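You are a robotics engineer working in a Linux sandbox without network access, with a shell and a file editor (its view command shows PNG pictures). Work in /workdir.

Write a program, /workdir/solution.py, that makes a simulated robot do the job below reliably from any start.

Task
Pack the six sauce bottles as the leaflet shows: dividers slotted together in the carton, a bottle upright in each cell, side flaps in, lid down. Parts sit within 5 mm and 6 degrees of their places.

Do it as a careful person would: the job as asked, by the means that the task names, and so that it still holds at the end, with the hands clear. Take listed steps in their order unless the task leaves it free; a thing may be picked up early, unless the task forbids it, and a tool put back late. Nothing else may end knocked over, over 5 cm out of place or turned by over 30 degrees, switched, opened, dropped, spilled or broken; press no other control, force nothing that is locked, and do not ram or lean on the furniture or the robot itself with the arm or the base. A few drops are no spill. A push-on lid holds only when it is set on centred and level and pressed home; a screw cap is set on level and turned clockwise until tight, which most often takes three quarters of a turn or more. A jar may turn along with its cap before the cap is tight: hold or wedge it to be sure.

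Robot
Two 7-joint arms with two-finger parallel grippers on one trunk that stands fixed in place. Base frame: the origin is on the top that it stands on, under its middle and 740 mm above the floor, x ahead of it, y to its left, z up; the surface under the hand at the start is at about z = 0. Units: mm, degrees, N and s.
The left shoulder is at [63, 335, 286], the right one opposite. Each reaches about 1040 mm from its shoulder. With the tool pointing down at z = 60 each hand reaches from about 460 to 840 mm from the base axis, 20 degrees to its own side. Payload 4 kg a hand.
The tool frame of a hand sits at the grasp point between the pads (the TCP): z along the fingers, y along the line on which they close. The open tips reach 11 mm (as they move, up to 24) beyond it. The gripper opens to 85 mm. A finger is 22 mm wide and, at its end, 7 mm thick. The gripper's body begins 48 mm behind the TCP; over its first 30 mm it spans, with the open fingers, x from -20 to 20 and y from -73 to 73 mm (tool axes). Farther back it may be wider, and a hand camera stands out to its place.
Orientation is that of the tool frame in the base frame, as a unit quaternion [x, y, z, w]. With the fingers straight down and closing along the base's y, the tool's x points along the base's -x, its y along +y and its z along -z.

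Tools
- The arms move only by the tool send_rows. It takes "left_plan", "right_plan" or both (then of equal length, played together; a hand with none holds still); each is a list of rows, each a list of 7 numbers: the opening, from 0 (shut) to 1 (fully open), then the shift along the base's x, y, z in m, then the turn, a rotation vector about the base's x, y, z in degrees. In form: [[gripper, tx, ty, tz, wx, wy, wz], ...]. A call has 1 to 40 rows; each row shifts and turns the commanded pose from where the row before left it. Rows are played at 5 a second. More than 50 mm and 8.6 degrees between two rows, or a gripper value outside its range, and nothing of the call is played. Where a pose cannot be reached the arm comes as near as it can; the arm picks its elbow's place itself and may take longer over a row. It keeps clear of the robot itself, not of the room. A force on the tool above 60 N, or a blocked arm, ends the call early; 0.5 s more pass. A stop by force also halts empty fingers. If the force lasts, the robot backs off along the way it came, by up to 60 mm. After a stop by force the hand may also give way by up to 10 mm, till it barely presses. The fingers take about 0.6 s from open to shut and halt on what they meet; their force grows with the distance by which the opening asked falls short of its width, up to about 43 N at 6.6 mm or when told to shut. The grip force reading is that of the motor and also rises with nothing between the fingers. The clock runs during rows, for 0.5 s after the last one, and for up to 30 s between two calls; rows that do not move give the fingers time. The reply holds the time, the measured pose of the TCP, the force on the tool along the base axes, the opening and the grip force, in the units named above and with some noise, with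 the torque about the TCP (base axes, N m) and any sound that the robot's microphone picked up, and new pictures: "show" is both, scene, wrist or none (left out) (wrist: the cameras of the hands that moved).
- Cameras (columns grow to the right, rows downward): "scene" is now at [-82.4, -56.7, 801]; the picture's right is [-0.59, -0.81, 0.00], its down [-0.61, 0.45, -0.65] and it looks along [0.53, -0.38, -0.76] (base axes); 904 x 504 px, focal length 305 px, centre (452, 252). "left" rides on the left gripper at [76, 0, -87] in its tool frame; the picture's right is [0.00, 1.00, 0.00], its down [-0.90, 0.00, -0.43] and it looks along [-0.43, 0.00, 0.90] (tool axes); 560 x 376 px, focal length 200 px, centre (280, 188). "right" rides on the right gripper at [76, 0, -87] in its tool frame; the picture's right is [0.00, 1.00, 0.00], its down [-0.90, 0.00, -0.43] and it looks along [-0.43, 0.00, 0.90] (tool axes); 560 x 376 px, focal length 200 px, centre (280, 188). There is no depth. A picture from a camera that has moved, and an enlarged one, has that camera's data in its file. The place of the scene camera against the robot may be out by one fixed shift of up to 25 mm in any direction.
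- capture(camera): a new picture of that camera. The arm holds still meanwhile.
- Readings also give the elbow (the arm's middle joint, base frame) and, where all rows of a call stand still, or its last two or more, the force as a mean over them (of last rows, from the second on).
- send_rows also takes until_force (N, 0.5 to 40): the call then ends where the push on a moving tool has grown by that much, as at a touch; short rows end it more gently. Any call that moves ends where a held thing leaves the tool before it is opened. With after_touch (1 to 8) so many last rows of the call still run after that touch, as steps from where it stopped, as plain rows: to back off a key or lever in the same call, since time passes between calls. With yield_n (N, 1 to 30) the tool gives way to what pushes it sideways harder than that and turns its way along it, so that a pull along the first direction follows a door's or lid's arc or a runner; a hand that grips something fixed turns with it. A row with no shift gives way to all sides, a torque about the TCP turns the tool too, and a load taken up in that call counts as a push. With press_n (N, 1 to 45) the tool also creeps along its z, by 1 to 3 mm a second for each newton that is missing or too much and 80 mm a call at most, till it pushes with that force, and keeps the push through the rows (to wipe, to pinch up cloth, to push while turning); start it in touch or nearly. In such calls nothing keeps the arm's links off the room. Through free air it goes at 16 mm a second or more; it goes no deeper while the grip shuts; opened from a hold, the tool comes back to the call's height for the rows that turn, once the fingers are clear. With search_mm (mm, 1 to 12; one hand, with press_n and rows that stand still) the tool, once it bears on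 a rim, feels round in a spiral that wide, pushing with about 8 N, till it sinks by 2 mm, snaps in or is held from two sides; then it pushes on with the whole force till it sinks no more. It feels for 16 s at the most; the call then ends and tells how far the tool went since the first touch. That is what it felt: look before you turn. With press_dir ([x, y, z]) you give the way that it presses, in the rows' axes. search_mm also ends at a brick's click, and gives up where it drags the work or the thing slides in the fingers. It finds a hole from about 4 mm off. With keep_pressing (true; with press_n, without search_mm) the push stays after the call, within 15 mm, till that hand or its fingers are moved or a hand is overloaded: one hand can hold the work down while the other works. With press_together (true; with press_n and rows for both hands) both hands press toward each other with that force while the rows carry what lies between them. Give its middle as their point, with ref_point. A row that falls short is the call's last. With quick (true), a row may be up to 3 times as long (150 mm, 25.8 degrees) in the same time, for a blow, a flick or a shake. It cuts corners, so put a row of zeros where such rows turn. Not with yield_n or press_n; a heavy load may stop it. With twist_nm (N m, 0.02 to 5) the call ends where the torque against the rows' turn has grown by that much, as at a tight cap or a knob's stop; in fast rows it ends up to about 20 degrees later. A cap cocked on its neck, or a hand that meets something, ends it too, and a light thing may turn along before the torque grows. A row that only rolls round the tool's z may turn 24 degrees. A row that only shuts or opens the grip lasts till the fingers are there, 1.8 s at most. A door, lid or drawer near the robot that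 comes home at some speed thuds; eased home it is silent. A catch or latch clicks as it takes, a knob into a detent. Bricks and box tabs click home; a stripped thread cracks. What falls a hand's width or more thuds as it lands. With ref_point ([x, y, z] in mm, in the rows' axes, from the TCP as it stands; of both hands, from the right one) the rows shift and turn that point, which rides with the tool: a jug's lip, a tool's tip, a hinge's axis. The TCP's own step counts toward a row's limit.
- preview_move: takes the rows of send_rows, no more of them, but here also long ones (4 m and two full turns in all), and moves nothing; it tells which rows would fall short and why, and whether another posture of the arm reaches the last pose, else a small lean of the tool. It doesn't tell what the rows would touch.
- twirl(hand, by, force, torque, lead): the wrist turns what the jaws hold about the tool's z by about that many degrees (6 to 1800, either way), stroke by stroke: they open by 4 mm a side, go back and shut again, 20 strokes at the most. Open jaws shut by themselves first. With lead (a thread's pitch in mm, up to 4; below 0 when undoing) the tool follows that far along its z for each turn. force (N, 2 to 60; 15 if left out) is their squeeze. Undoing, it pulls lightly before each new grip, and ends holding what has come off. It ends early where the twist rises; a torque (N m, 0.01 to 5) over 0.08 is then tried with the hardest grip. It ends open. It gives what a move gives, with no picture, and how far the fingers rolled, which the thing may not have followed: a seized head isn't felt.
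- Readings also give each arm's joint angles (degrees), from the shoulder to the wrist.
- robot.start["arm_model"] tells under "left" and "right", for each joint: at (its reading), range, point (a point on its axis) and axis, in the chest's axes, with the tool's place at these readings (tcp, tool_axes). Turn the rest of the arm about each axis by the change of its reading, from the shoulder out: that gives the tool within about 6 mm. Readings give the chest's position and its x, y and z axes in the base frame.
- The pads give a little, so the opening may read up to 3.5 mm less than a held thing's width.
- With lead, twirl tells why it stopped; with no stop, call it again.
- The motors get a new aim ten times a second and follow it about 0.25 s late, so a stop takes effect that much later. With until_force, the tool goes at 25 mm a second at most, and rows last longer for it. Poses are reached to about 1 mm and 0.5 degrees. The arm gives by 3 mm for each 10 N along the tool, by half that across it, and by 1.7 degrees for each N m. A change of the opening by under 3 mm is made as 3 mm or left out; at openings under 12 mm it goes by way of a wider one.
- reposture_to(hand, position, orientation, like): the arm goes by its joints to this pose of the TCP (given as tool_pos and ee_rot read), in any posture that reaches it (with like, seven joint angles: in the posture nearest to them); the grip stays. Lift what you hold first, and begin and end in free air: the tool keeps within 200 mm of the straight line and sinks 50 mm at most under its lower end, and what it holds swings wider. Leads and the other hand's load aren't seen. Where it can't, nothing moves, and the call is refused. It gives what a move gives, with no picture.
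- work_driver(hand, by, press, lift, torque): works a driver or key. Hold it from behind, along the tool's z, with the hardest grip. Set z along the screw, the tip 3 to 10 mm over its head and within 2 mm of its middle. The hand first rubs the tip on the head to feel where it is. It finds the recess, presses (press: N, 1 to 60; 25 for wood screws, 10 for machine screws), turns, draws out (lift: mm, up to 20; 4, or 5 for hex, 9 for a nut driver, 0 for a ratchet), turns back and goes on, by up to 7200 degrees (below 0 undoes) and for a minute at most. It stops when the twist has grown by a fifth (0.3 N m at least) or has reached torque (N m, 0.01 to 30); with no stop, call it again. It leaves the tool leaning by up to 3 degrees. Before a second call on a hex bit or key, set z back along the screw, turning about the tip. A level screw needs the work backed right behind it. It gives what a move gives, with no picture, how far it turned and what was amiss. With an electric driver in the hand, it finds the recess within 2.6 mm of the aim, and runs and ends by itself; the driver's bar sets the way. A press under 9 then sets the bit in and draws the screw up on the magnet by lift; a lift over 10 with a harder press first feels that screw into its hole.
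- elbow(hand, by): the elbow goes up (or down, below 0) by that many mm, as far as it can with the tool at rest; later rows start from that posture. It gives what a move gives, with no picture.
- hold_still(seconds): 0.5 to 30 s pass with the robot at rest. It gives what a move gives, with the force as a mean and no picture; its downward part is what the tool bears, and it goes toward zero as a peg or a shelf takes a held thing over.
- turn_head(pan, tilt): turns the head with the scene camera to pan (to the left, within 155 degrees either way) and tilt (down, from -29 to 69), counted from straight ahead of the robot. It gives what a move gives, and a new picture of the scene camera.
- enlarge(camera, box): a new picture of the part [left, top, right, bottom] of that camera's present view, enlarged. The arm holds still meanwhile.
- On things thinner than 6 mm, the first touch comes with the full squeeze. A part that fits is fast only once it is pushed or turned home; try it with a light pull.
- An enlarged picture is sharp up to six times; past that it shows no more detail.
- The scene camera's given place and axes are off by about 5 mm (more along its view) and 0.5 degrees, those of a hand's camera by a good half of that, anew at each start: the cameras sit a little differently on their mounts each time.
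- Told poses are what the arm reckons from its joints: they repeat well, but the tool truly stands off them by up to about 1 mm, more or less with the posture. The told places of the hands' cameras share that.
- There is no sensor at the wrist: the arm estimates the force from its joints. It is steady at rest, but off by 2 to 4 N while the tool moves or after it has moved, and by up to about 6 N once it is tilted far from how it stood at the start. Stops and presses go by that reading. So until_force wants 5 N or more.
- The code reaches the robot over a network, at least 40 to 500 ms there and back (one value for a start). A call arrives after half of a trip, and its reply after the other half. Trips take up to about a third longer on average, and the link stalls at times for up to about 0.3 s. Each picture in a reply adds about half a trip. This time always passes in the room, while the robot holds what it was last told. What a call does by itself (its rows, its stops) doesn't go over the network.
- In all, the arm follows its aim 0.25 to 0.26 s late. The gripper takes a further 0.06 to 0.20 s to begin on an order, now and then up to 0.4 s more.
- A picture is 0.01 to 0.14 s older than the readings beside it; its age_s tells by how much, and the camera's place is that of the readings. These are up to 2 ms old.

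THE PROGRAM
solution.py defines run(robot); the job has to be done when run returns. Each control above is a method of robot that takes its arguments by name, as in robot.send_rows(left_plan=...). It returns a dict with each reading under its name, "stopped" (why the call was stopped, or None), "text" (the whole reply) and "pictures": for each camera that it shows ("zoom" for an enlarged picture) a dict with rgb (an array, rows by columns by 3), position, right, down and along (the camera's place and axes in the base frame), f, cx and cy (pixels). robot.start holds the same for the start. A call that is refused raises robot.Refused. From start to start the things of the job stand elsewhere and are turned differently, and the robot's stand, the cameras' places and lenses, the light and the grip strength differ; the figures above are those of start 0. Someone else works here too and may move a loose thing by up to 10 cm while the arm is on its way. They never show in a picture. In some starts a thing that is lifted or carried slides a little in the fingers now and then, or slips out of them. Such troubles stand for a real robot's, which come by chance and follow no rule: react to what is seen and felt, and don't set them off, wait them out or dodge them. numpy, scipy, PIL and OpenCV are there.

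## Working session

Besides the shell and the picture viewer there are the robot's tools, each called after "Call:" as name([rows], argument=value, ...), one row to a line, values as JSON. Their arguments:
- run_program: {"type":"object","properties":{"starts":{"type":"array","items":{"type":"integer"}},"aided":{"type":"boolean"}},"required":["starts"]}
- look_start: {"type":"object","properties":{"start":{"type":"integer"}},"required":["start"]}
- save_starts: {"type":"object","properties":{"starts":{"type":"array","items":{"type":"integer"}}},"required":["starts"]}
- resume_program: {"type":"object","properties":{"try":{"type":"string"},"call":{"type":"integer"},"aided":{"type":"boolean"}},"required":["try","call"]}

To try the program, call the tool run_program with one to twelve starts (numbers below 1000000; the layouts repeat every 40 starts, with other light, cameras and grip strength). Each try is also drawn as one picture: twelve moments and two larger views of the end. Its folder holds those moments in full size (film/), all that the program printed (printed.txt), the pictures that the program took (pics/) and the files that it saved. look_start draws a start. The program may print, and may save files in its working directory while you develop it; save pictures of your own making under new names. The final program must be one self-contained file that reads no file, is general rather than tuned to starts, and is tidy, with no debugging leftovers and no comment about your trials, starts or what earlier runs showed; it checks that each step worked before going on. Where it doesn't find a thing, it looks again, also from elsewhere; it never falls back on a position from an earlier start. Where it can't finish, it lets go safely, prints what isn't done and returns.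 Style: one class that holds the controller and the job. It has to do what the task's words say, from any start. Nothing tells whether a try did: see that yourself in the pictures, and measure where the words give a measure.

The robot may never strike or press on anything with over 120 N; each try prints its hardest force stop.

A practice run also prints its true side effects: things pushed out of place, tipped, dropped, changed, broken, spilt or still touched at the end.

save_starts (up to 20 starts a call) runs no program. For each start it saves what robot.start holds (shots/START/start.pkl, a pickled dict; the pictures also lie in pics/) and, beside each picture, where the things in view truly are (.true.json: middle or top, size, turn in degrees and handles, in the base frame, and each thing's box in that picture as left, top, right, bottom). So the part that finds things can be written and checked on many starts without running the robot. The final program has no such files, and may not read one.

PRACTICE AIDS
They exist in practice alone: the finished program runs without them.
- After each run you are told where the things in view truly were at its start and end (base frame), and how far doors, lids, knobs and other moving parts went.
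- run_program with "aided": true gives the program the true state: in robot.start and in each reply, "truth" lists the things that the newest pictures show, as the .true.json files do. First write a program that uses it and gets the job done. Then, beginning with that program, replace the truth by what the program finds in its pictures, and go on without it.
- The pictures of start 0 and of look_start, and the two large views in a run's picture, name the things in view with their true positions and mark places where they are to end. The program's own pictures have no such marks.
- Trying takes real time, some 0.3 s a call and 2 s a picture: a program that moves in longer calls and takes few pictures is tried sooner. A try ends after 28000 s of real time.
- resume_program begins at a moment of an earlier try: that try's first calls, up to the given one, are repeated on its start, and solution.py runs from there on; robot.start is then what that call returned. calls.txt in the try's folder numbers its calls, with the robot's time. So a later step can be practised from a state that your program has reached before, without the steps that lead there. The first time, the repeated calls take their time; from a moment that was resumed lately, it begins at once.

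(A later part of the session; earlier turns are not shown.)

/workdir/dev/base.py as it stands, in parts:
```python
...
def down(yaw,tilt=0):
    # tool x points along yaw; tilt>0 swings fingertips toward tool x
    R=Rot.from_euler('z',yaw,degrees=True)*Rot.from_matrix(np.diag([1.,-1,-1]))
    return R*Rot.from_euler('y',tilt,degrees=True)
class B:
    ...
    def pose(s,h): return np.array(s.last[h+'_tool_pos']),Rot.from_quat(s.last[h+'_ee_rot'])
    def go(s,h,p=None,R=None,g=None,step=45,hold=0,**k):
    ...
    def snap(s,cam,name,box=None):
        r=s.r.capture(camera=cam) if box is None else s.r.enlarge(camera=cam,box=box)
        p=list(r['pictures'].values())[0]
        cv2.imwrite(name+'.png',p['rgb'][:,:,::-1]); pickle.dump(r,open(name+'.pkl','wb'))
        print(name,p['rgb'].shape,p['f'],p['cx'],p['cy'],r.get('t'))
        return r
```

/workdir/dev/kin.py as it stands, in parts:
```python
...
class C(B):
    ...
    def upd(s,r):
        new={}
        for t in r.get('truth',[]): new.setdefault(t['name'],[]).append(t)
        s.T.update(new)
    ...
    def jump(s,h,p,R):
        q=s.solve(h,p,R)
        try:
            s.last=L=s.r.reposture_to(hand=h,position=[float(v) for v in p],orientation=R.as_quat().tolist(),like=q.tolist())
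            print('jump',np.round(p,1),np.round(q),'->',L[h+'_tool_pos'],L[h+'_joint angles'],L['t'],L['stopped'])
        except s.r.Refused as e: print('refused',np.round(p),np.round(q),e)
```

View /workdir/dev/o.png

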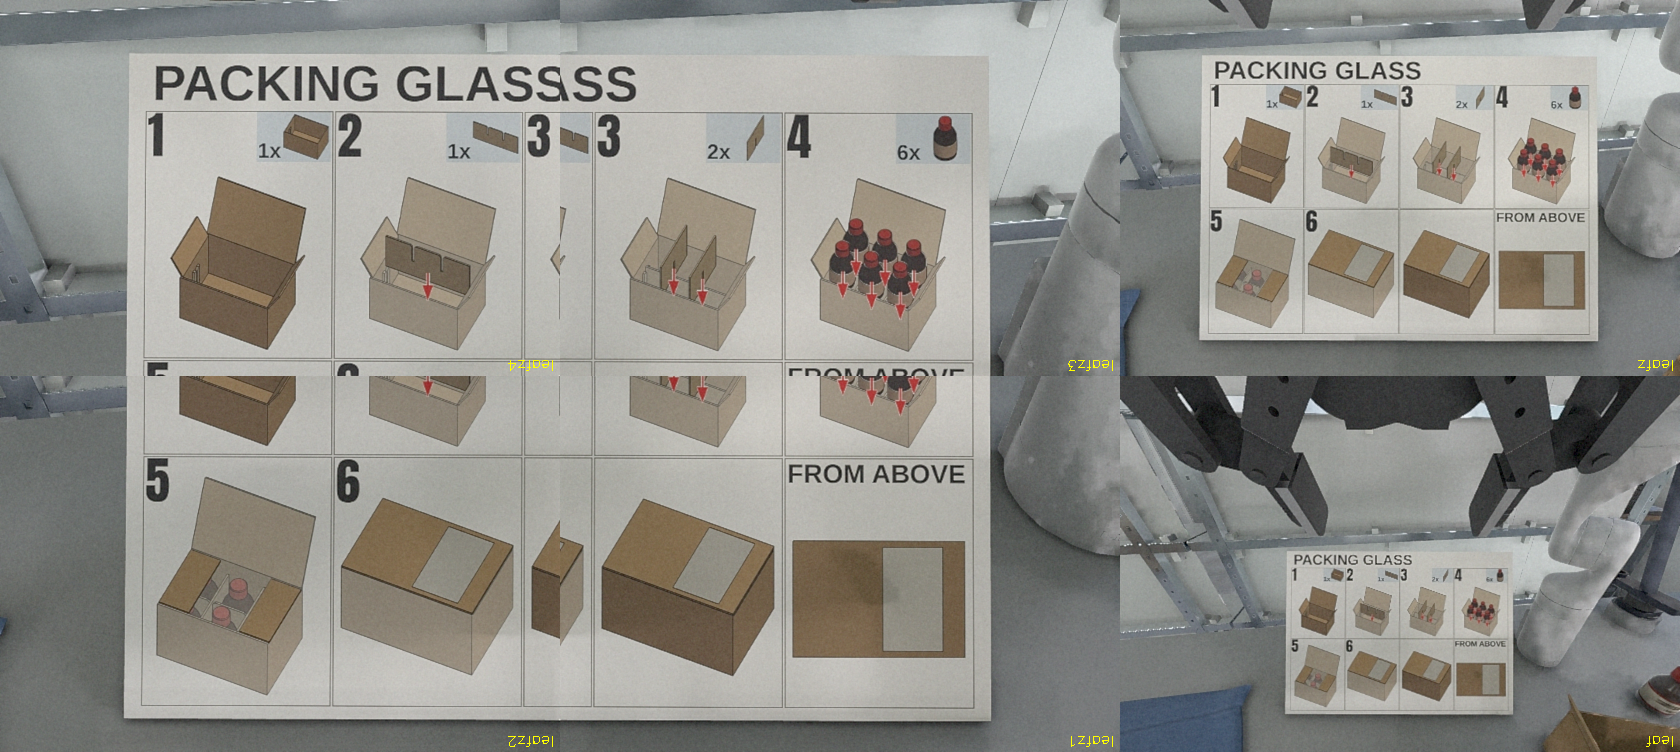

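View /workdir/dev/o2.png

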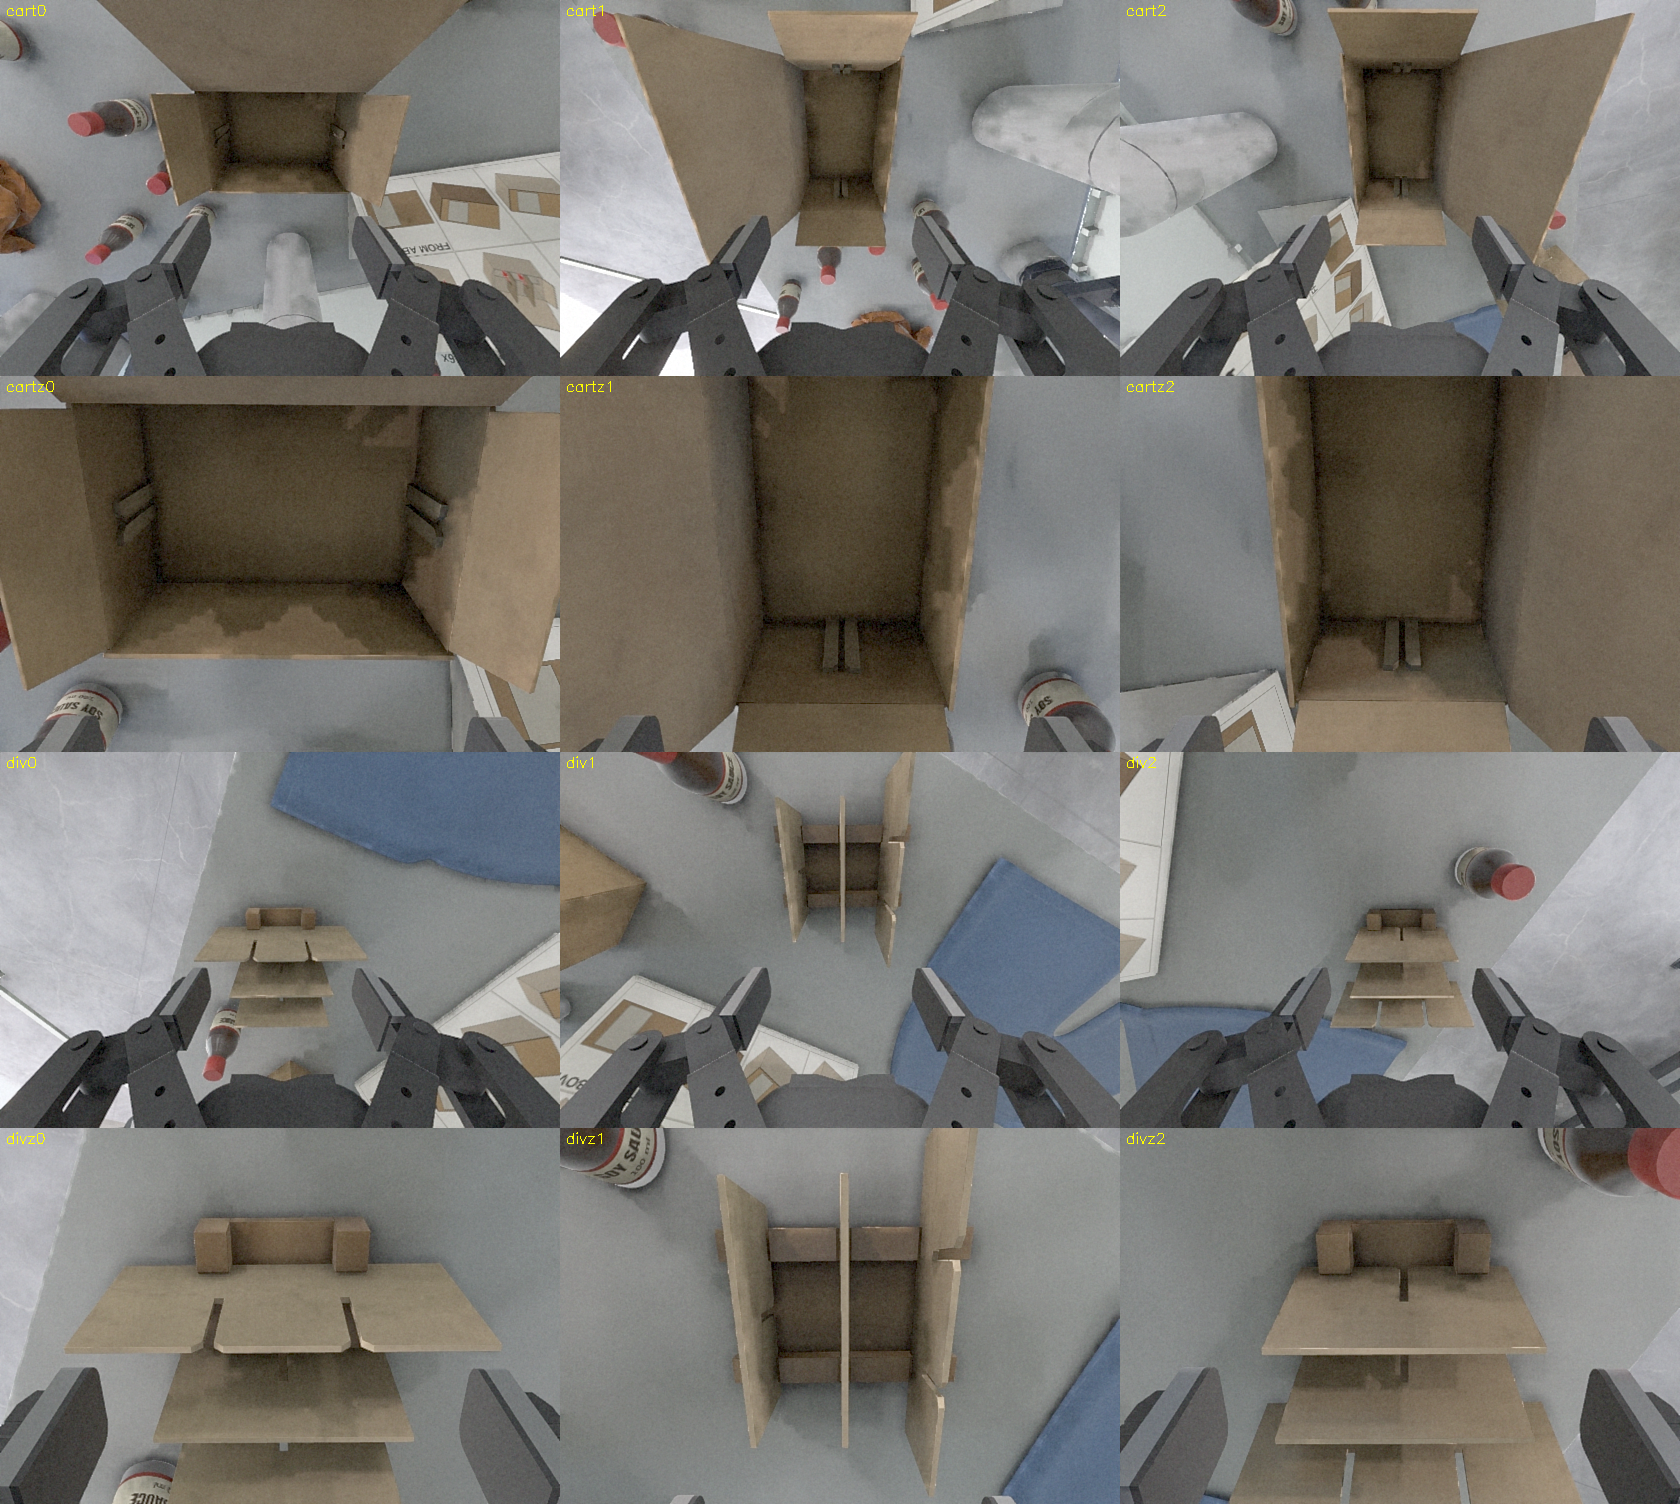

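View /workdir/dev/o3.png

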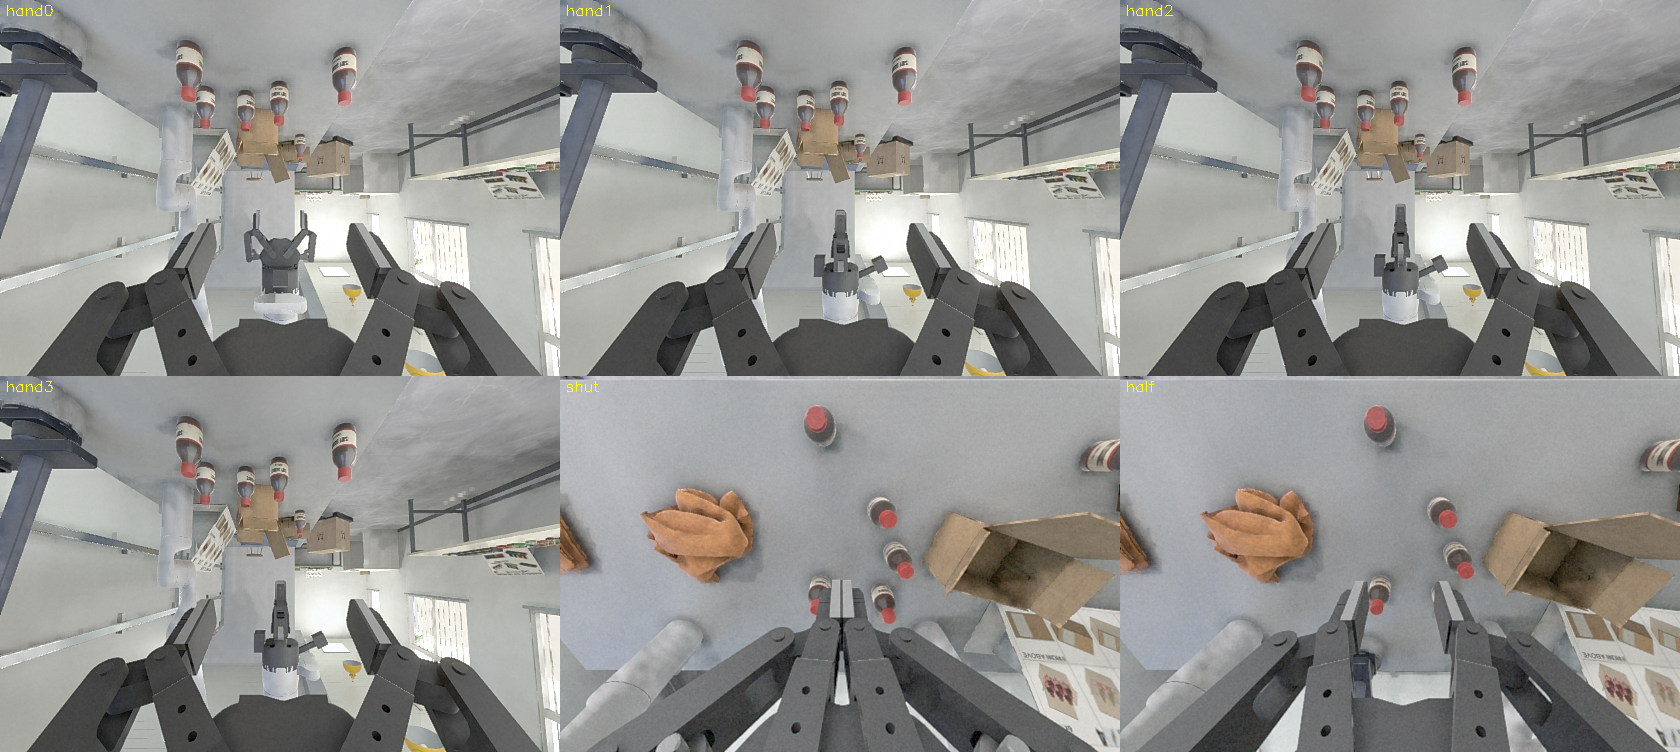

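```bash
cd /workdir; cat dev/base.py dev/kin.py - > solution.py <<'E'
def run(robot):
    t0=time.time()
    b=C(robot); h='right'
    b.go('left',[400,250,350])
    c=b.T['bottle carton'][0]; cc=np.array(c['centre'])*[1,1,0]; cy=c['yaw']; Rc=Rot.from_euler('z',cy,degrees=True)
    W=lambda x,y,z: cc+Rc.apply([x,y,z])
    def st(n):
        r=robot.capture(camera='scene'); b.upd(r)
        print('   ##',n,b.T['bottle carton'][0]['centre'],b.T['bottle carton'][0]['yaw'],[(k[14:],v[0]['now']) for k,v in b.T.items() if 'now' in v[0]],round(time.time()-t0))
    R=down(cy+90)
    b.jump(h,W(0,0,330),R)
    for i in range(3): b.go(h,W(0,0,300),R)
    for i in range(2):
        b.last=robot.send_rows(right_plan=[[1,0,0,0,0,0,0]]); print(b.last['right_tool_pos'],b.last['right_ee_rot'])
    for i in range(6):
        b.last=robot.send_rows(right_plan=[[1,0.0003*(1 if i<3 else -1),0,0,0,0,0]]); print(b.last['right_tool_pos'],b.last['right_ee_rot'])
    for i in range(3): b.go(h,W(30,20,280),R,step=5)
    for i in range(3): b.go(h,W(0,0,300),R,hold=3)
    print(time.time()-t0)
    b.go(h,W(135,0,300),R,g=0)
    b.go(h,W(135,0,135+24))
    st('before')
    for x in (100,85,70):
        b.go(h,W(x,0,135+24),step=5,hold=2); st(x)
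        b.go(h,W(x+25,0,135+24),step=5); st('back')
    b.go(h,W(62,0,135+24),step=5);st('over')
    b.go(h,W(62,0,117+24),step=3,hold=2);st('down')
    b.go(h,W(62,0,200+24));st('up')
    robot.hold_still(seconds=5); st('wait')
    b.go(h,W(0,0,300)); 
    R=down(cy+180); b.go(h,W(0,130,300),R)
    b.go(h,W(0,130,205+24))
    for y in (85,60,30):
        b.go(h,W(0,y,205+24),step=5,hold=2); st(y)
        b.go(h,W(0,y+25,205+24),step=5); st('back')
    b.go(h,W(0,0,200+24),step=5); st('a')
    b.go(h,W(0,-25,160+24),step=5,hold=2); st('b')
    b.go(h,W(0,0,200+24),step=5); st('a')
    b.go(h,W(0,-25,160+24),step=5); st('b')
    b.go(h,W(0,-35,116+24),step=5,until_force=8); st('c')
    b.go(h,W(0,-35,300),step=15); st('up')
    robot.hold_still(seconds=5); st('wait')
    b.snap(h,'end')
E
```

```text
(no output)
```

Call:
run_program(starts=[35], aided=true)

```text
start 35: the program ran to its end; ended at 92 s after 72 calls; force stops 2, the hardest at 69 N; side effects: none; picture: runs/007_start35/film.png
truly, at the start (base frame, mm): bottle carton middle [311.0, -386.0, 57.0], turned -107.0 degrees; long divider middle [481.0, -743.0, 50.0], turned -155.0 degrees; short divider middle [462.0, -702.0, 50.0], turned -155.0 degrees; short divider middle [443.0, -662.0, 50.0], turned -155.0 degrees; sauce bottle middle [491.0, -556.0, 52.0], turned -103.0 degrees; sauce bottle middle [398.0, -176.0, 52.0], turned -86.0 degrees; sauce bottle middle [222.0, -52.0, 52.0], turned 149.0 degrees; sauce bottle middle [305.0, -217.0, 52.0], turned -156.0 degrees; sauce bottle middle [200.0, -198.0, 52.0], turned -19.0 degrees; sauce bottle middle [530.0, -67.0, 52.0], turned -37.0 degrees; leaflet middle [63.0, -675.0, 133.0], turned 83.0 degrees; bottle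 carton second side flap middle [282.0, -479.0, 132.0], turned to 118.0 degrees (shut 0.0, open 170.0); bottle carton first side flap middle [340.0, -293.0, 132.0], turned to 118.0 degrees (shut 0.0, open 170.0); bottle carton lid middle [388.0, -409.0, 169.0], turned to 112.0 degrees (shut 0.0, open 170.0); divider rest middle [462.0, -702.0, 12.0], turned 115.0 degrees; orange t-shirt middle [340.0, 186.0, 28.0], its own corners (two of the hem, then the upper outer ends) [[403.0, 168.0, 2.0], [374.0, 255.0, 2.0], [344.0, 282.0, 1.0], [384.0, 104.0, 1.0]], the middle of its top edge [240.0, 207.0, 2.0], 20% lying open
truly, at the end (base frame, mm): bottle carton middle [247.0, -327.0, 57.0], turned -123.0 degrees; long divider middle [481.0, -743.0, 50.0], turned -155.0 degrees; short divider middle [462.0, -702.0, 50.0], turned -155.0 degrees; short divider middle [443.0, -662.0, 50.0], turned -155.0 degrees; sauce bottle middle [491.0, -556.0, 52.0], turned -103.0 degrees; sauce bottle middle [398.0, -176.0, 52.0], turned -86.0 degrees; sauce bottle middle [222.0, -52.0, 52.0], turned 149.0 degrees; sauce bottle middle [305.0, -217.0, 52.0], turned -156.0 degrees; sauce bottle middle [200.0, -198.0, 52.0], turned -19.0 degrees; sauce bottle middle [530.0, -67.0, 52.0], turned -37.0 degrees; bottle carton lid middle [298.0, -360.0, 174.0], turned to 91.6 degrees (shut 0.0, open 170.0); bottle carton second side flap middle [201.0, -399.0, 135.0], turned to 87.8 degrees (shut 0.0, open 170.0); bottle carton first side flap middle [300.0, -245.0, 132.0], turned to 118.0 degrees (shut 0.0, open 170.0); orange t-shirt middle [340.0, 186.0, 28.0], its own corners (two of the hem, then the upper outer ends) [[403.0, 168.0, 2.0], [374.0, 255.0, 2.0], [344.0, 282.0, 1.0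], [384.0, 104.0, 1.0]], the middle of its top edge [240.0, 207.0, 2.0], 20% lying open; leaflet middle [63.0, -675.0, 133.0], turned 83.0 degrees; folded orange t-shirt middle [365.0, 565.0, 31.0], turned 91.0 degrees
truly, parts that move: bottle carton second side flap turns from 0 (shut) to 170 (open) degrees: 118 at the start, 73.8 to 118 on the way, 87.8 at the end; bottle carton first side flap turns from 0 (shut) to 170 (open) degrees: 118 at the start, 118 to 118 on the way, 118 at the end; bottle carton lid turns from 0 (shut) to 170 (open) degrees: 112 at the start, 87.1 to 112.1 on the way, 91.6 at the end
the tool passed its limit at 69 N (the readings are from after the stop); the commanded pose is now the measured one [('stops so far', '1, the hardest at 69 N'), ('stopped in row 10 (right hand)', 'the force on the tool passed its limit at 69 N (the readings are from after the stop); the commanded pose is now the measured one')]
   ## b [252.0, -329.0, 57.0] -122.0 [('second side flap', 87.8), ('first side flap', 118.0), ('lid', 89.9)] 93
go right [ 311. -386.  224.] -> [310.8, -385.4, 222.9] rerr 0.5 F [-2.0, -1.3, -0.7] w 0.0 0.2 q [-12.2, -1.4, 1.1, 125.1, -0.6, 55.3, 86.3] t 80.1 None [('stops so far', '1, the hardest at 69 N')]
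   ## a [252.0, -329.0, 57.0] -122.0 [('second side flap', 87.8), ('first side flap', 118.0), ('lid', 91.5)] 94
go right [ 287.1 -378.7  184. ] -> [300.9, -380.8, 219.0] rerr 0.9 F [0.2, -1.0, 2.9] w 0.0 0.0 q [-12.3, -2.8, 1.4, 127.3, -1.4, 54.2, 86.9] t 82.6 stopped in row 9 (right hand): the force on the tool passed its limit at 66 N (the readings are from after the stop); the commanded pose is now the measured one [('stops so far', '2, the hardest at 69 N'), ('stopped in row 9 (right hand)', 'the force on the tool passed its limit at 66 N (the readings are from after the stop); the commanded pose is now the measured one')]
   ## b [248.0, -327.0, 57.0] -123.0 [('second side flap', 87.8), ('first side flap', 118.0), ('lid', 89.0)] 98
go right [ 277.5 -375.8  140. ] -> [301.8, -381.1, 219.1] rerr 0.3 F [-0.9, -0.4, -0.1] w 0.0 0.2 q [-12.2, -2.9, 1.4, 127.3, -1.3, 54.0, 86.8] t 83.7 stopped in row 2 (right hand): the force on the tool changed by as much as was asked; the commanded pose now lies on the row's line, as far along as the tool got [('stops so far', '2, the hardest at 69 N'), ('stopped in row 2 (right hand)', "the force on the tool changed by as much as was asked; the commanded pose now lies on the row's line, as far along as the tool got")]
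   ## c [248.0, -327.0, 57.0] -123.0 [('second side flap', 87.8), ('first side flap', 118.0), ('lid', 89.3)] 100
go right [ 277.5 -375.8  300. ] -> [276.6, -375.4, 300.5] rerr 0.3 F [-0.7, 0.7, -2.4] w 0.0 0.1 q [-11.8, -12.4, 1.5, 118.5, -0.8, 72.1, 86.0] t 85.6 None [('stops so far', '2, the hardest at 69 N')]
   ## up [247.0, -327.0, 57.0] -123.0 [('second side flap', 87.8), ('first side flap', 118.0), ('lid', 91.6)] 103
   ## wait [247.0, -327.0, 57.0] -123.0 [('second side flap', 87.8), ('first side flap', 118.0), ('lid', 91.6)] 108
end (376, 560, 3) 200.0 280.0 188.0 None
```

```bash
cd /workdir; sed 's/ q \[[^]]*\]//; s/(.left_mean force[^)]*), //' runs/007*/printed.txt | cut -c1-220
```

```text
go left [400. 250. 350.] -> [399.5, 250.6, 349.7] rerr 0.1 F [-0.6, -1.2, 0.2] w 85.2 0.1 t 2.3 None []
jump [ 311. -386.  330.] [-13.  -7.   0. 109.   0.  78.  -4.] -> [311.2, -385.8, 330.1] [-14.5, -6.9, -1.4, 108.6, -0.2, 78.2, -3.8] 8.2 None
go right [ 311. -386.  300.] -> [310.6, -386.6, 300.0] rerr 0.2 F [-2.5, -0.2, 0.4] w 85.2 0.1 t 9.0 None []
go right [ 311. -386.  300.] -> [311.5, -385.2, 300.2] rerr 0.2 F [-1.4, 0.8, -0.2] w 85.2 0.1 t 9.8 None []
go right [ 311. -386.  300.] -> [310.6, -386.6, 300.1] rerr 0.1 F [-1.6, -0.4, -0.5] w 85.2 0.1 t 10.5 None []
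[310.6, -386.5, 300.2] [0.989, -0.148, 0.0, -0.001]
[310.6, -386.5, 300.2] [0.989, -0.148, 0.0, -0.001]
[310.6, -386.5, 300.2] [0.989, -0.148, 0.0, -0.001]
[310.6, -386.5, 300.2] [0.989, -0.148, 0.0, -0.001]
[312.1, -386.3, 299.9] [0.989, -0.148, 0.0, -0.001]
[310.7, -386.4, 300.0] [0.989, -0.148, 0.001, -0.001]
[311.4, -386.4, 299.9] [0.989, -0.148, 0.0, -0.001]
[311.4, -386.4, 299.9] [0.989, -0.148, 0.0, -0.001]
go right [ 321.4 -420.5  280. ] -> [320.5, -420.7, 279.5] rerr 0.4 F [-0.2, 1.5, -1.5] w 85.2 0.0 t 19.0 None []
go right [ 321.4 -420.5  280. ] -> [322.0, -420.6, 280.7] rerr 0.2 F [-0.9, -0.7, -0.8] w 85.2 0.1 t 19.8 None []
go right [ 321.4 -420.5  280. ] -> [320.9, -420.7, 280.0] rerr 0.2 F [-0.8, -0.4, -0.6] w 85.2 0.1 t 20.6 None []
go right [ 311. -386.  300.] -> [310.5, -386.2, 299.6] rerr 0.1 F [-0.1, 0.0, -0.1] w 85.2 0.1 t 21.9 None [('right_mean force', [-0.52, 0.2, -0.03])]
go right [ 311. -386.  300.] -> [311.5, -385.2, 299.8] rerr 0.4 F [0.8, -0.1, -1.0] w 85.2 0.0 t 23.3 None [('right_mean force', [0.37, -0.3, -0.6])]
go right [ 311. -386.  300.] -> [310.9, -385.8, 300.7] rerr 0.1 F [-0.8, 1.1, 0.3] w 85.2 0.0 t 24.7 None [('right_mean force', [-0.93, 1.02, 0.32])]
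19.69762110710144
go right [ 271.5 -515.1  300. ] -> [272.3, -514.4, 299.2] rerr 0.1 F [0.6, 0.3, 0.4] w 0.0 17.6 t 26.8 None []
go right [ 271.5 -515.1  159. ] -> [271.4, -515.4, 159.2] rerr 0.2 F [-0.4, -0.2, 0.5] w 0.0 17.3 t 28.2 None []
   ## before [311.0, -386.0, 57.0] -107.0 [('second side flap', 118.0), ('first side flap', 118.0), ('lid', 112.0)] 23
go right [ 281.8 -481.6  159. ] -> [281.0, -482.9, 159.4] rerr 0.2 F [0.6, -1.1, -0.8] w 0.0 17.2 t 31.6 None [('right_mean force', [-0.43, -0.75, -0.39])]
   ## 100 [312.0, -384.0, 57.0] -107.0 [('second side flap', 92.6), ('first side flap', 118.0), ('lid', 112.0)] 27
go right [ 274.5 -505.5  159. ] -> [274.7, -504.6, 158.8] rerr 0.2 F [0.1, -0.1, 0.5] w 0.0 17.0 t 33.3 None []
   ## back [312.0, -384.0, 57.0] -107.0 [('second side flap', 98.1), ('first side flap', 118.0), ('lid', 112.0)] 30
go right [ 286.1 -467.3  159. ] -> [286.2, -467.3, 158.5] rerr 0.2 F [-0.2, -0.9, -0.5] w 0.0 17.6 t 36.0 None [('right_mean force', [-0.07, -0.91, -0.7])]
   ## 85 [313.0, -379.0, 57.0] -108.0 [('second side flap', 75.4), ('first side flap', 118.0), ('lid', 112.0)] 33
go right [ 278.8 -491.2  159. ] -> [279.1, -491.6, 159.9] rerr 0.1 F [-1.0, 1.1, -0.5] w 0.0 17.6 t 37.9 None []
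   ## back [313.0, -379.0, 57.0] -108.0 [('second side flap', 88.0), ('first side flap', 118.0), ('lid', 112.0)] 36
go right [ 290.5 -452.9  159. ] -> [290.6, -453.4, 158.7] rerr 0.1 F [-0.6, -0.7, 0.0] w 0.0 17.0 t 40.8 None [('right_mean force', [-0.65, -0.63, -0.23])]
   ## 70 [317.0, -366.0, 57.0] -108.0 [('second side flap', 73.8), ('first side flap', 118.0), ('lid', 112.0)] 40
go right [ 283.2 -476.8  159. ] -> [282.6, -476.2, 158.7] rerr 0.1 F [0.0, 0.7, -0.2] w 0.0 17.5 t 42.4 None []
   ## back [317.0, -366.0, 57.0] -108.0 [('second side flap', 87.8), ('first side flap', 118.0), ('lid', 112.0)] 43
go right [ 292.9 -445.3  159. ] -> [293.8, -445.1, 159.4] rerr 0.1 F [0.7, -0.3, -0.6] w 0.0 17.7 t 44.5 None []
   ## over [320.0, -357.0, 57.0] -108.0 [('second side flap', 76.3), ('first side flap', 118.0), ('lid', 112.0)] 46
go right [ 292.9 -445.3  141. ] -> [293.2, -445.7, 141.6] rerr 0.0 F [-0.1, -0.4, 0.3] w 0.0 17.2 t 47.0 None [('right_mean force', [-0.1, -0.39, 0.46])]
   ## down [322.0, -353.0, 57.0] -108.0 [('second side flap', 78.5), ('first side flap', 118.0), ('lid', 112.1)] 50
go right [ 292.9 -445.3  224. ] -> [292.5, -445.2, 224.3] rerr 0.1 F [-0.1, -0.8, -1.4] w 0.0 17.4 t 48.1 None []
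   ## up [322.0, -352.0, 57.0] -108.0 [('second side flap', 87.7), ('first side flap', 118.0), ('lid', 112.1)] 52
   ## wait [322.0, -352.0, 57.0] -108.0 [('second side flap', 87.7), ('first side flap', 118.0), ('lid', 112.1)] 58
go right [ 311. -386.  300.] -> [310.4, -385.6, 299.8] rerr 0.2 F [-0.4, -1.8, -0.4] w 0.0 17.5 t 55.1 None []
go right [ 435.3 -424.   300. ] -> [435.8, -424.7, 298.5] rerr 0.4 F [-0.7, -0.6, -0.1] w 0.0 16.9 t 58.0 None []
go right [ 435.3 -424.   229. ] -> [435.2, -423.8, 229.3] rerr 0.1 F [-0.1, 0.7, -1.7] w 0.0 17.7 t 59.0 None []
go right [ 392.3 -410.9  229. ] -> [392.0, -411.4, 229.1] rerr 0.2 F [-0.1, -0.3, 0.8] w 0.0 17.9 t 61.8 None [('right_mean force', [-0.04, -0.15, 0.76])]
   ## 85 [322.0, -352.0, 57.0] -108.0 [('second side flap', 87.7), ('first side flap', 118.0), ('lid', 96.1)] 67
go right [ 416.2 -418.2  229. ] -> [416.2, -417.8, 229.3] rerr 0.2 F [-0.5, -0.7, -0.2] w 0.0 16.8 t 63.6 None []
   ## back [322.0, -352.0, 57.0] -108.0 [('second side flap', 87.7), ('first side flap', 118.0), ('lid', 96.1)] 70
go right [ 368.4 -403.5  229. ] -> [368.6, -403.4, 228.8] rerr 0.2 F [-0.6, 0.6, -0.4] w 0.0 17.6 t 66.7 None [('right_mean force', [-0.58, 0.62, -0.38])]
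   ## 60 [316.0, -350.0, 57.0] -109.0 [('second side flap', 87.8), ('first side flap', 118.0), ('lid', 87.4)] 74
go right [ 392.3 -410.9  229. ] -> [391.6, -411.5, 229.6] rerr 0.2 F [0.7, -0.4, 0.9] w 0.0 17.9 t 68.4 None []
   ## back [316.0, -350.0, 57.0] -109.0 [('second side flap', 87.8), ('first side flap', 118.0), ('lid', 92.7)] 76
go right [ 339.7 -394.8  229. ] -> [340.0, -395.0, 228.5] rerr 0.2 F [-0.1, 0.5, -1.5] w 0.0 17.3 t 71.7 None [('right_mean force', [-0.19, 0.59, -1.49])]
   ## 30 [290.0, -342.0, 57.0] -116.0 [('second side flap', 87.8), ('first side flap', 118.0), ('lid', 87.2)] 81
go right [ 363.6 -402.1  229. ] -> [364.4, -401.8, 228.9] rerr 0.2 F [-2.1, 0.1, 0.0] w 0.0 17.2 t 73.4 None []
   ## back [290.0, -342.0, 57.0] -116.0 [('second side flap', 87.8), ('first side flap', 118.0), ('lid', 92.1)] 83
go right [ 311. -386.  224.] -> [310.8, -385.9, 224.3] rerr 0.2 F [0.7, -1.2, -0.7] w 0.0 17.5 t 76.5 None []
   ## a [264.0, -332.0, 57.0] -122.0 [('second side flap', 87.8), ('first side flap', 118.0), ('lid', 87.1)] 88
go right [ 287.1 -378.7  184. ] -> [306.5, -385.0, 218.4] rerr 1.1 F [0.5, -1.8, 4.3] w 0.4 0.1 t 79.0 stopped in row 10 (right hand): the force on the tool passed its limit at 69 N (the readings are from after the stop)
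   ## b [252.0, -329.0, 57.0] -122.0 [('second side flap', 87.8), ('first side flap', 118.0), ('lid', 89.9)] 93
go right [ 311. -386.  224.] -> [310.8, -385.4, 222.9] rerr 0.5 F [-2.0, -1.3, -0.7] w 0.0 0.2 t 80.1 None [('stops so far', '1, the hardest at 69 N')]
   ## a [252.0, -329.0, 57.0] -122.0 [('second side flap', 87.8), ('first side flap', 118.0), ('lid', 91.5)] 94
go right [ 287.1 -378.7  184. ] -> [300.9, -380.8, 219.0] rerr 0.9 F [0.2, -1.0, 2.9] w 0.0 0.0 t 82.6 stopped in row 9 (right hand): the force on the tool passed its limit at 66 N (the readings are from after the stop);
   ## b [248.0, -327.0, 57.0] -123.0 [('second side flap', 87.8), ('first side flap', 118.0), ('lid', 89.0)] 98
go right [ 277.5 -375.8  140. ] -> [301.8, -381.1, 219.1] rerr 0.3 F [-0.9, -0.4, -0.1] w 0.0 0.2 t 83.7 stopped in row 2 (right hand): the force on the tool changed by as much as was asked; the commanded pose now lies o
   ## c [248.0, -327.0, 57.0] -123.0 [('second side flap', 87.8), ('first side flap', 118.0), ('lid', 89.3)] 100
go right [ 277.5 -375.8  300. ] -> [276.6, -375.4, 300.5] rerr 0.3 F [-0.7, 0.7, -2.4] w 0.0 0.1 t 85.6 None [('stops so far', '2, the hardest at 69 N')]
   ## up [247.0, -327.0, 57.0] -123.0 [('second side flap', 87.8), ('first side flap', 118.0), ('lid', 91.6)] 103
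   ## wait [247.0, -327.0, 57.0] -123.0 [('second side flap', 87.8), ('first side flap', 118.0), ('lid', 91.6)] 108
end (376, 560, 3) 200.0 280.0 188.0 None
```

```bash
cd /workdir; cat >> dev/kin.py <<'E'
class D(C):
    def __init__(s,robot):
        C.__init__(s,robot); s.cmd={h:s.pose(h) for h in('left','right')}; s.t0=time.time()
    def jump(s,h,p,R):
        C.jump(s,h,p,R); s.cmd[h]=(np.array(p,float),R)
    def go(s,h,p=None,R=None,g=None,step=45,hold=0,**k):
        p0,R0=s.cmd[h]
        p=p0 if p is None else np.array(p,float); R=R0 if R is None else R
        if g is not None: s.g[h]=g
        w=(R*R0.inv()).as_rotvec(degrees=True); d=p-p0
        n=int(max(1,np.ceil(np.linalg.norm(d)/step),np.ceil(np.linalg.norm(w)/8)))
        rows=[[s.g[h],*(d/n/1000),*(w/n)]]*n+[[s.g[h],0,0,0,0,0,0]]*hold
        rows=[[float(x) for x in r] for r in rows]
        s.cmd[h]=(p,R)
        for i in range(0,len(rows),40):
            s.last=s.r.send_rows(**{h+'_plan':rows[i:i+40]},**k)
            if s.last['stopped'] or 'out of reach' in s.last['text']: s.cmd[h]=s.pose(h); break
        L=s.last
        print('go',h[0],np.round(p,1),'err',np.round(L[h+'_tool_pos']-p,1),np.round((s.pose(h)[1]*R.inv()).as_rotvec(degrees=True),1),'F',L[h+'_wrist_force'],'w',L[h+'_width'],L[h+'_gripper_force'],'t',L['t'],L['stopped'] or '',[ (k,v) for k,v in L.items() if k not in s.r.start and not any(a in k for a in('allow','mean f','stop'))] or '')
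        return L
    def st(s,n,cam='right',names=('bottle carton',)):
        r=s.snap(cam,'s%02d_%s'%(s.n,n)); s.n+=1; s.upd(r)
        print('   ##',n,[(t['name'][:6],t['centre'],t['yaw'],t['tilt']) for k in names for t in s.T[k]],[(k[14:19],v[0]['now']) for k,v in s.T.items() if 'now' in v[0]],round(time.time()-s.t0))
    def carton(s):
        a=np.array(s.T['bottle carton first side flap'][0]['pivot']); c=np.array(s.T['bottle carton second side flap'][0]['pivot'])
        a2=np.array(s.T['bottle carton first side flap'][0]['handles'][0]); c2=np.array(s.T['bottle carton second side flap'][0]['handles'][0])
        a3=np.array(s.T['bottle carton first side flap'][0]['centre']); c3=np.array(s.T['bottle carton second side flap'][0]['centre'])
        d=c+c2+c3-a-a2-a3; cy=np.degrees(np.arctan2(d[1],d[0])); cc=(a+a2+a3+c+c2+c3+s.T['bottle carton'][0]['centre'])/7*[1,1,0]
        Rc=Rot.from_euler('z',cy,degrees=True)
        return (lambda x,y,z: cc+Rc.apply([x,y,z])),cy
E
sed -i "/print(name,p\['rgb'\].shape/d" dev/base.py
cat dev/base.py dev/kin.py - > solution.py <<'E'
def run(robot):
    b=D(robot); h='right'
    bots=[np.array(t['centre'])*[1,1,0] for t in b.T['sauce bottle']]
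    b.go('left',[400,250,350])
    Z=lambda z:np.array([0,0,z])
    divs=[b.T['long divider'][0]]+b.T['short divider']
    N=('bottle carton','long divider','short divider')
    for i,d in enumerate(divs):
        c=np.array(d['centre'])*[1,1,0]; R=down(d['yaw']+180)
        if i==0: b.jump(h,c+Z(300),R)
        else: b.go(h,c+Z(300),R)
        b.go(h,c+Z(150),g=0.3); b.st('pre',names=N)
        b.go(h,c+Z(94),step=15); b.go(h,g=0,hold=2); b.st('grip',names=N); b.snap(h,f'gz{i}',[200,40,360,220])
        b.go(h,c+Z(130),step=8); b.go(h,c+Z(340)); b.st('up',names=N)
        W,cy=b.carton()
        x=[0,-29,29][i]; R=down(cy) if i==0 else down(cy+270-8)
        if i: 
            b.go(h,W(x,0,340),down(cy+200))
        b.go(h,W(x,0,340),R); b.go(h,W(x,0,215));b.st('over',names=N); b.snap(h,f'oz{i}',[200,40,360,220])
        b.go(h,W(x,0,185),step=5,until_force=8)
        if i: b.go(h,R=down(cy+270))
        b.st('in',names=N)
        b.go(h,W(x,0,87),step=5,until_force=8); b.st('down',names=N)
        b.go(h,g=0.2,hold=1); b.go(h,b.cmd[h][0]+Z(100),step=25); b.st('rel',names=N)
        b.go(h,W(x,0,300))
    cells=[(-58,29),(58,29),(0,29),(-58,-29),(58,-29),(0,-29)]
    for c,(x,y) in zip(bots,cells):
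        az=np.degrees(np.arctan2(c[1]+330,c[0]-60)); t=-12 if np.hypot(c[1]+330,c[0]-60)<230 else 0
        b.go(h,c+Z(300),down(az,t),g=0.6); b.go(h,c+Z(170)); b.st('bot',names=())
        b.go(h,c+Z(112),step=15); b.go(h,g=0,hold=1); b.go(h,c+Z(350)); 
        W,cy=b.carton()
        b.go(h,W(x,y,350),down(cy+180,t)); b.go(h,W(x,y,240)); b.st('bover')
        b.go(h,W(x,y,112),step=5,until_force=8); b.go(h,g=0.4); b.go(h,W(x,y,200),step=20); b.st('bin',names=('bottle carton','sauce bottle'))
        b.go(h,W(x,y,300))
E
```

```text
(no output)
```

Call:
run_program(starts=[35], aided=true)

```text
start 35: the program ran to its end; ended at 218 s after 155 calls; force stops 0; side effects: none; picture: runs/008_start35/film.png
truly, at the start (base frame, mm): bottle carton middle [311.0, -386.0, 57.0], turned -107.0 degrees; long divider middle [481.0, -743.0, 50.0], turned -155.0 degrees; short divider middle [462.0, -702.0, 50.0], turned -155.0 degrees; short divider middle [443.0, -662.0, 50.0], turned -155.0 degrees; sauce bottle middle [491.0, -556.0, 52.0], turned -103.0 degrees; sauce bottle middle [398.0, -176.0, 52.0], turned -86.0 degrees; sauce bottle middle [222.0, -52.0, 52.0], turned 149.0 degrees; sauce bottle middle [305.0, -217.0, 52.0], turned -156.0 degrees; sauce bottle middle [200.0, -198.0, 52.0], turned -19.0 degrees; sauce bottle middle [530.0, -67.0, 52.0], turned -37.0 degrees; leaflet middle [63.0, -675.0, 133.0], turned 83.0 degrees; bottle carton second side flap middle [282.0, -479.0, 132.0], turned to 118.0 degrees (shut 0.0, open 170.0); bottle carton first side flap middle [340.0, -293.0, 132.0], turned to 118.0 degrees (shut 0.0, open 170.0); bottle carton lid middle [388.0, -409.0, 169.0], turned to 112.0 degrees (shut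 0.0, open 170.0); divider rest middle [462.0, -702.0, 12.0], turned 115.0 degrees; orange t-shirt middle [340.0, 186.0, 28.0], its own corners (two of the hem, then the upper outer ends) [[403.0, 168.0, 2.0], [374.0, 255.0, 2.0], [344.0, 282.0, 1.0], [384.0, 104.0, 1.0]], the middle of its top edge [240.0, 207.0, 2.0], 20% lying open
truly, at the end (base frame, mm): bottle carton middle [325.0, -403.0, 57.0], turned -110.0 degrees; long divider middle [324.0, -402.0, 45.0], turned 70.0 degrees; short divider middle [334.0, -375.0, 45.0], turned -20.0 degrees; short divider middle [314.0, -429.0, 45.0], turned -20.0 degrees; sauce bottle middle [491.0, -556.0, 52.0], turned -103.0 degrees; sauce bottle middle [330.0, -468.0, 55.0], turned -41.0 degrees; sauce bottle middle [352.0, -414.0, 55.0], turned 159.0 degrees; sauce bottle middle [298.0, -392.0, 105.0], turned 108.0 degrees; sauce bottle middle [267.0, -475.0, 144.0], turned -3.0 degrees; sauce bottle middle [281.0, -434.0, 170.0], turned -3.0 degrees; bottle carton lid middle [412.0, -435.0, 162.0], turned to 127.3 degrees (shut 0.0, open 170.0); bottle carton first side flap middle [359.0, -307.0, 129.0], turned to 132.3 degrees (shut 0.0, open 170.0); bottle carton second side flap middle [289.0, -501.0, 126.0], turned to 142.1 degrees (shut 0.0, open 170.0); orange t-shirt middle [340.0, 186.0, 28.0], its own corners (two of the hem, then the upper outer ends) [[403.0, 168.0, 2.0], [374.0, 255.0, 2.0], [344.0, 282.0, 1.0], [384.0, 104.0, 1.0]], the middle of its top edge [240.0, 207.0, 2.0], 20% lying open; leaflet middle [63.0, -675.0, 133.0], turned 83.0 degrees; folded orange t-shirt middle [365.0, 565.0, 31.0], turned 91.0 degrees
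truly, parts that move: bottle carton second side flap turns from 0 (shut) to 170 (open) degrees: 118 at the start, 118 to 145.9 on the way, 142.1 at the end; bottle carton first side flap turns from 0 (shut) to 170 (open) degrees: 118 at the start, 118 to 170 on the way, 132.3 at the end; bottle carton lid turns from 0 (shut) to 170 (open) degrees: 112 at the start, 112 to 127.3 on the way, 127.3 at the end
t 196.8  
go r [ 278.1 -446.1  200. ] err [-0.7  1.5  0.2] [-0.1  0.1 -0. ] F [0.4, 0.4, -0.8] w 33.6 0.0 t 197.9  
   ## bin [('bottle', [325.0, -403.0, 57.0], -110.0, 0), ('sauce ', [491.0, -556.0, 52.0], -103.0, 0), ('sauce ', [330.0, -468.0, 55.0], -41.0, 0), ('sauce ', [352.0, -414.0, 55.0], 159.0, 0), ('sauce ', [298.0, -393.0, 105.0], 112.0, 101), ('sauce ', [266.0, -478.0, 145.0], -4.0, 56), ('sauce ', [530.0, -67.0, 52.0], -37.0, 0)] [('secon', 145.9), ('first', 132.3), ('lid', 127.3)] 232
go r [ 278.1 -446.1  300. ] err [-1.2  0.8  0.5] [-0.  -0.2  0.1] F [-0.7, 0.4, -0.3] w 33.6 0.0 t 199.2  
go r [530. -67. 300.] err [-0.8 -0.1  0.8] [-0.   0.1 -0.2] F [-0.9, 0.2, -0.4] w 51.6 0.0 t 202.7  
go r [530. -67. 170.] err [-0.7  0.8  0.6] [-0.1  0.1 -0.2] F [-0.3, 0.1, -0.5] w 51.6 0.1 t 204.6  
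   ## bot [] [('secon', 145.9), ('first', 132.3), ('lid', 127.3)] 238
go r [530. -67. 112.] err [-0.7  1.   0.2] [-0.1  0.1 -0.2] F [0.0, 0.4, 0.6] w 51.6 0.0 t 206.1  
go r [530. -67. 112.] err [-0.5  1.   0.5] [-0.1  0.1 -0.2] F [-0.2, -0.3, 0.7] w 25.9 24.4 t 207.5  
go r [530. -67. 350.] err [-0.4  1.1  0.5] [-0.2  0.2 -0. ] F [-0.5, 0.6, -3.7] w 25.9 25.0 t 209.3  
go r [ 296.7 -394.4  350. ] err [-0.5  1.2  0.9] [-0.4 -0.2 -0.2] F [0.6, 0.9, -3.5] w 25.9 24.3 t 212.0  
go r [ 296.7 -394.4  240. ] err [ 0.1 -0.   3.5] [-0.7 -0.2 -0.2] F [-2.5, -1.4, 7.8] w 25.9 24.8 t 213.1  
   ## bover [('bottle', [325.0, -403.0, 57.0], -110.0, 0)] [('secon', 144.9), ('first', 132.3), ('lid', 127.3)] 250
go r [ 296.7 -394.4  112. ] err [  0.2   0.2 131.4] [-0.6 -0.1 -0.2] F [-0.6, -1.0, -2.2] w 25.9 24.6 t 214.3 stopped in row 2 (right hand): the force on the tool changed by as much as was asked; the commanded pose now lies on the row's line, as far along as the tool got 
go r [ 296.9 -394.2  243.4] err [-0.9  1.1  0.2] [ 0.4 -0.3 -0.2] F [-0.2, -0.4, -0.9] w 33.6 0.2 t 215.3  
go r [ 296.7 -394.4  200. ] err [-0.9  0.3 -0.4] [ 0.4  0.  -0.2] F [0.5, 0.7, 0.1] w 33.6 0.0 t 216.4  
   ## bin [('bottle', [325.0, -403.0, 57.0], -110.0, 0), ('sauce ', [491.0, -556.0, 52.0], -103.0, 0), ('sauce ', [330.0, -468.0, 55.0], -41.0, 0), ('sauce ', [352.0, -414.0, 55.0], 159.0, 0), ('sauce ', [298.0, -392.0, 105.0], 108.0, 101), ('sauce ', [267.0, -475.0, 144.0], -3.0, 52), ('sauce ', [281.0, -434.0, 170.0], -3.0, 52)] [('secon', 142.1), ('first', 132.3), ('lid', 127.3)] 255
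go r [ 296.7 -394.4  300. ] err [-0.7  0.4 -0.1] [ 0.5 -0.2 -0.2] F [-0.2, 0.5, -0.9] w 33.6 0.1 t 217.9
```

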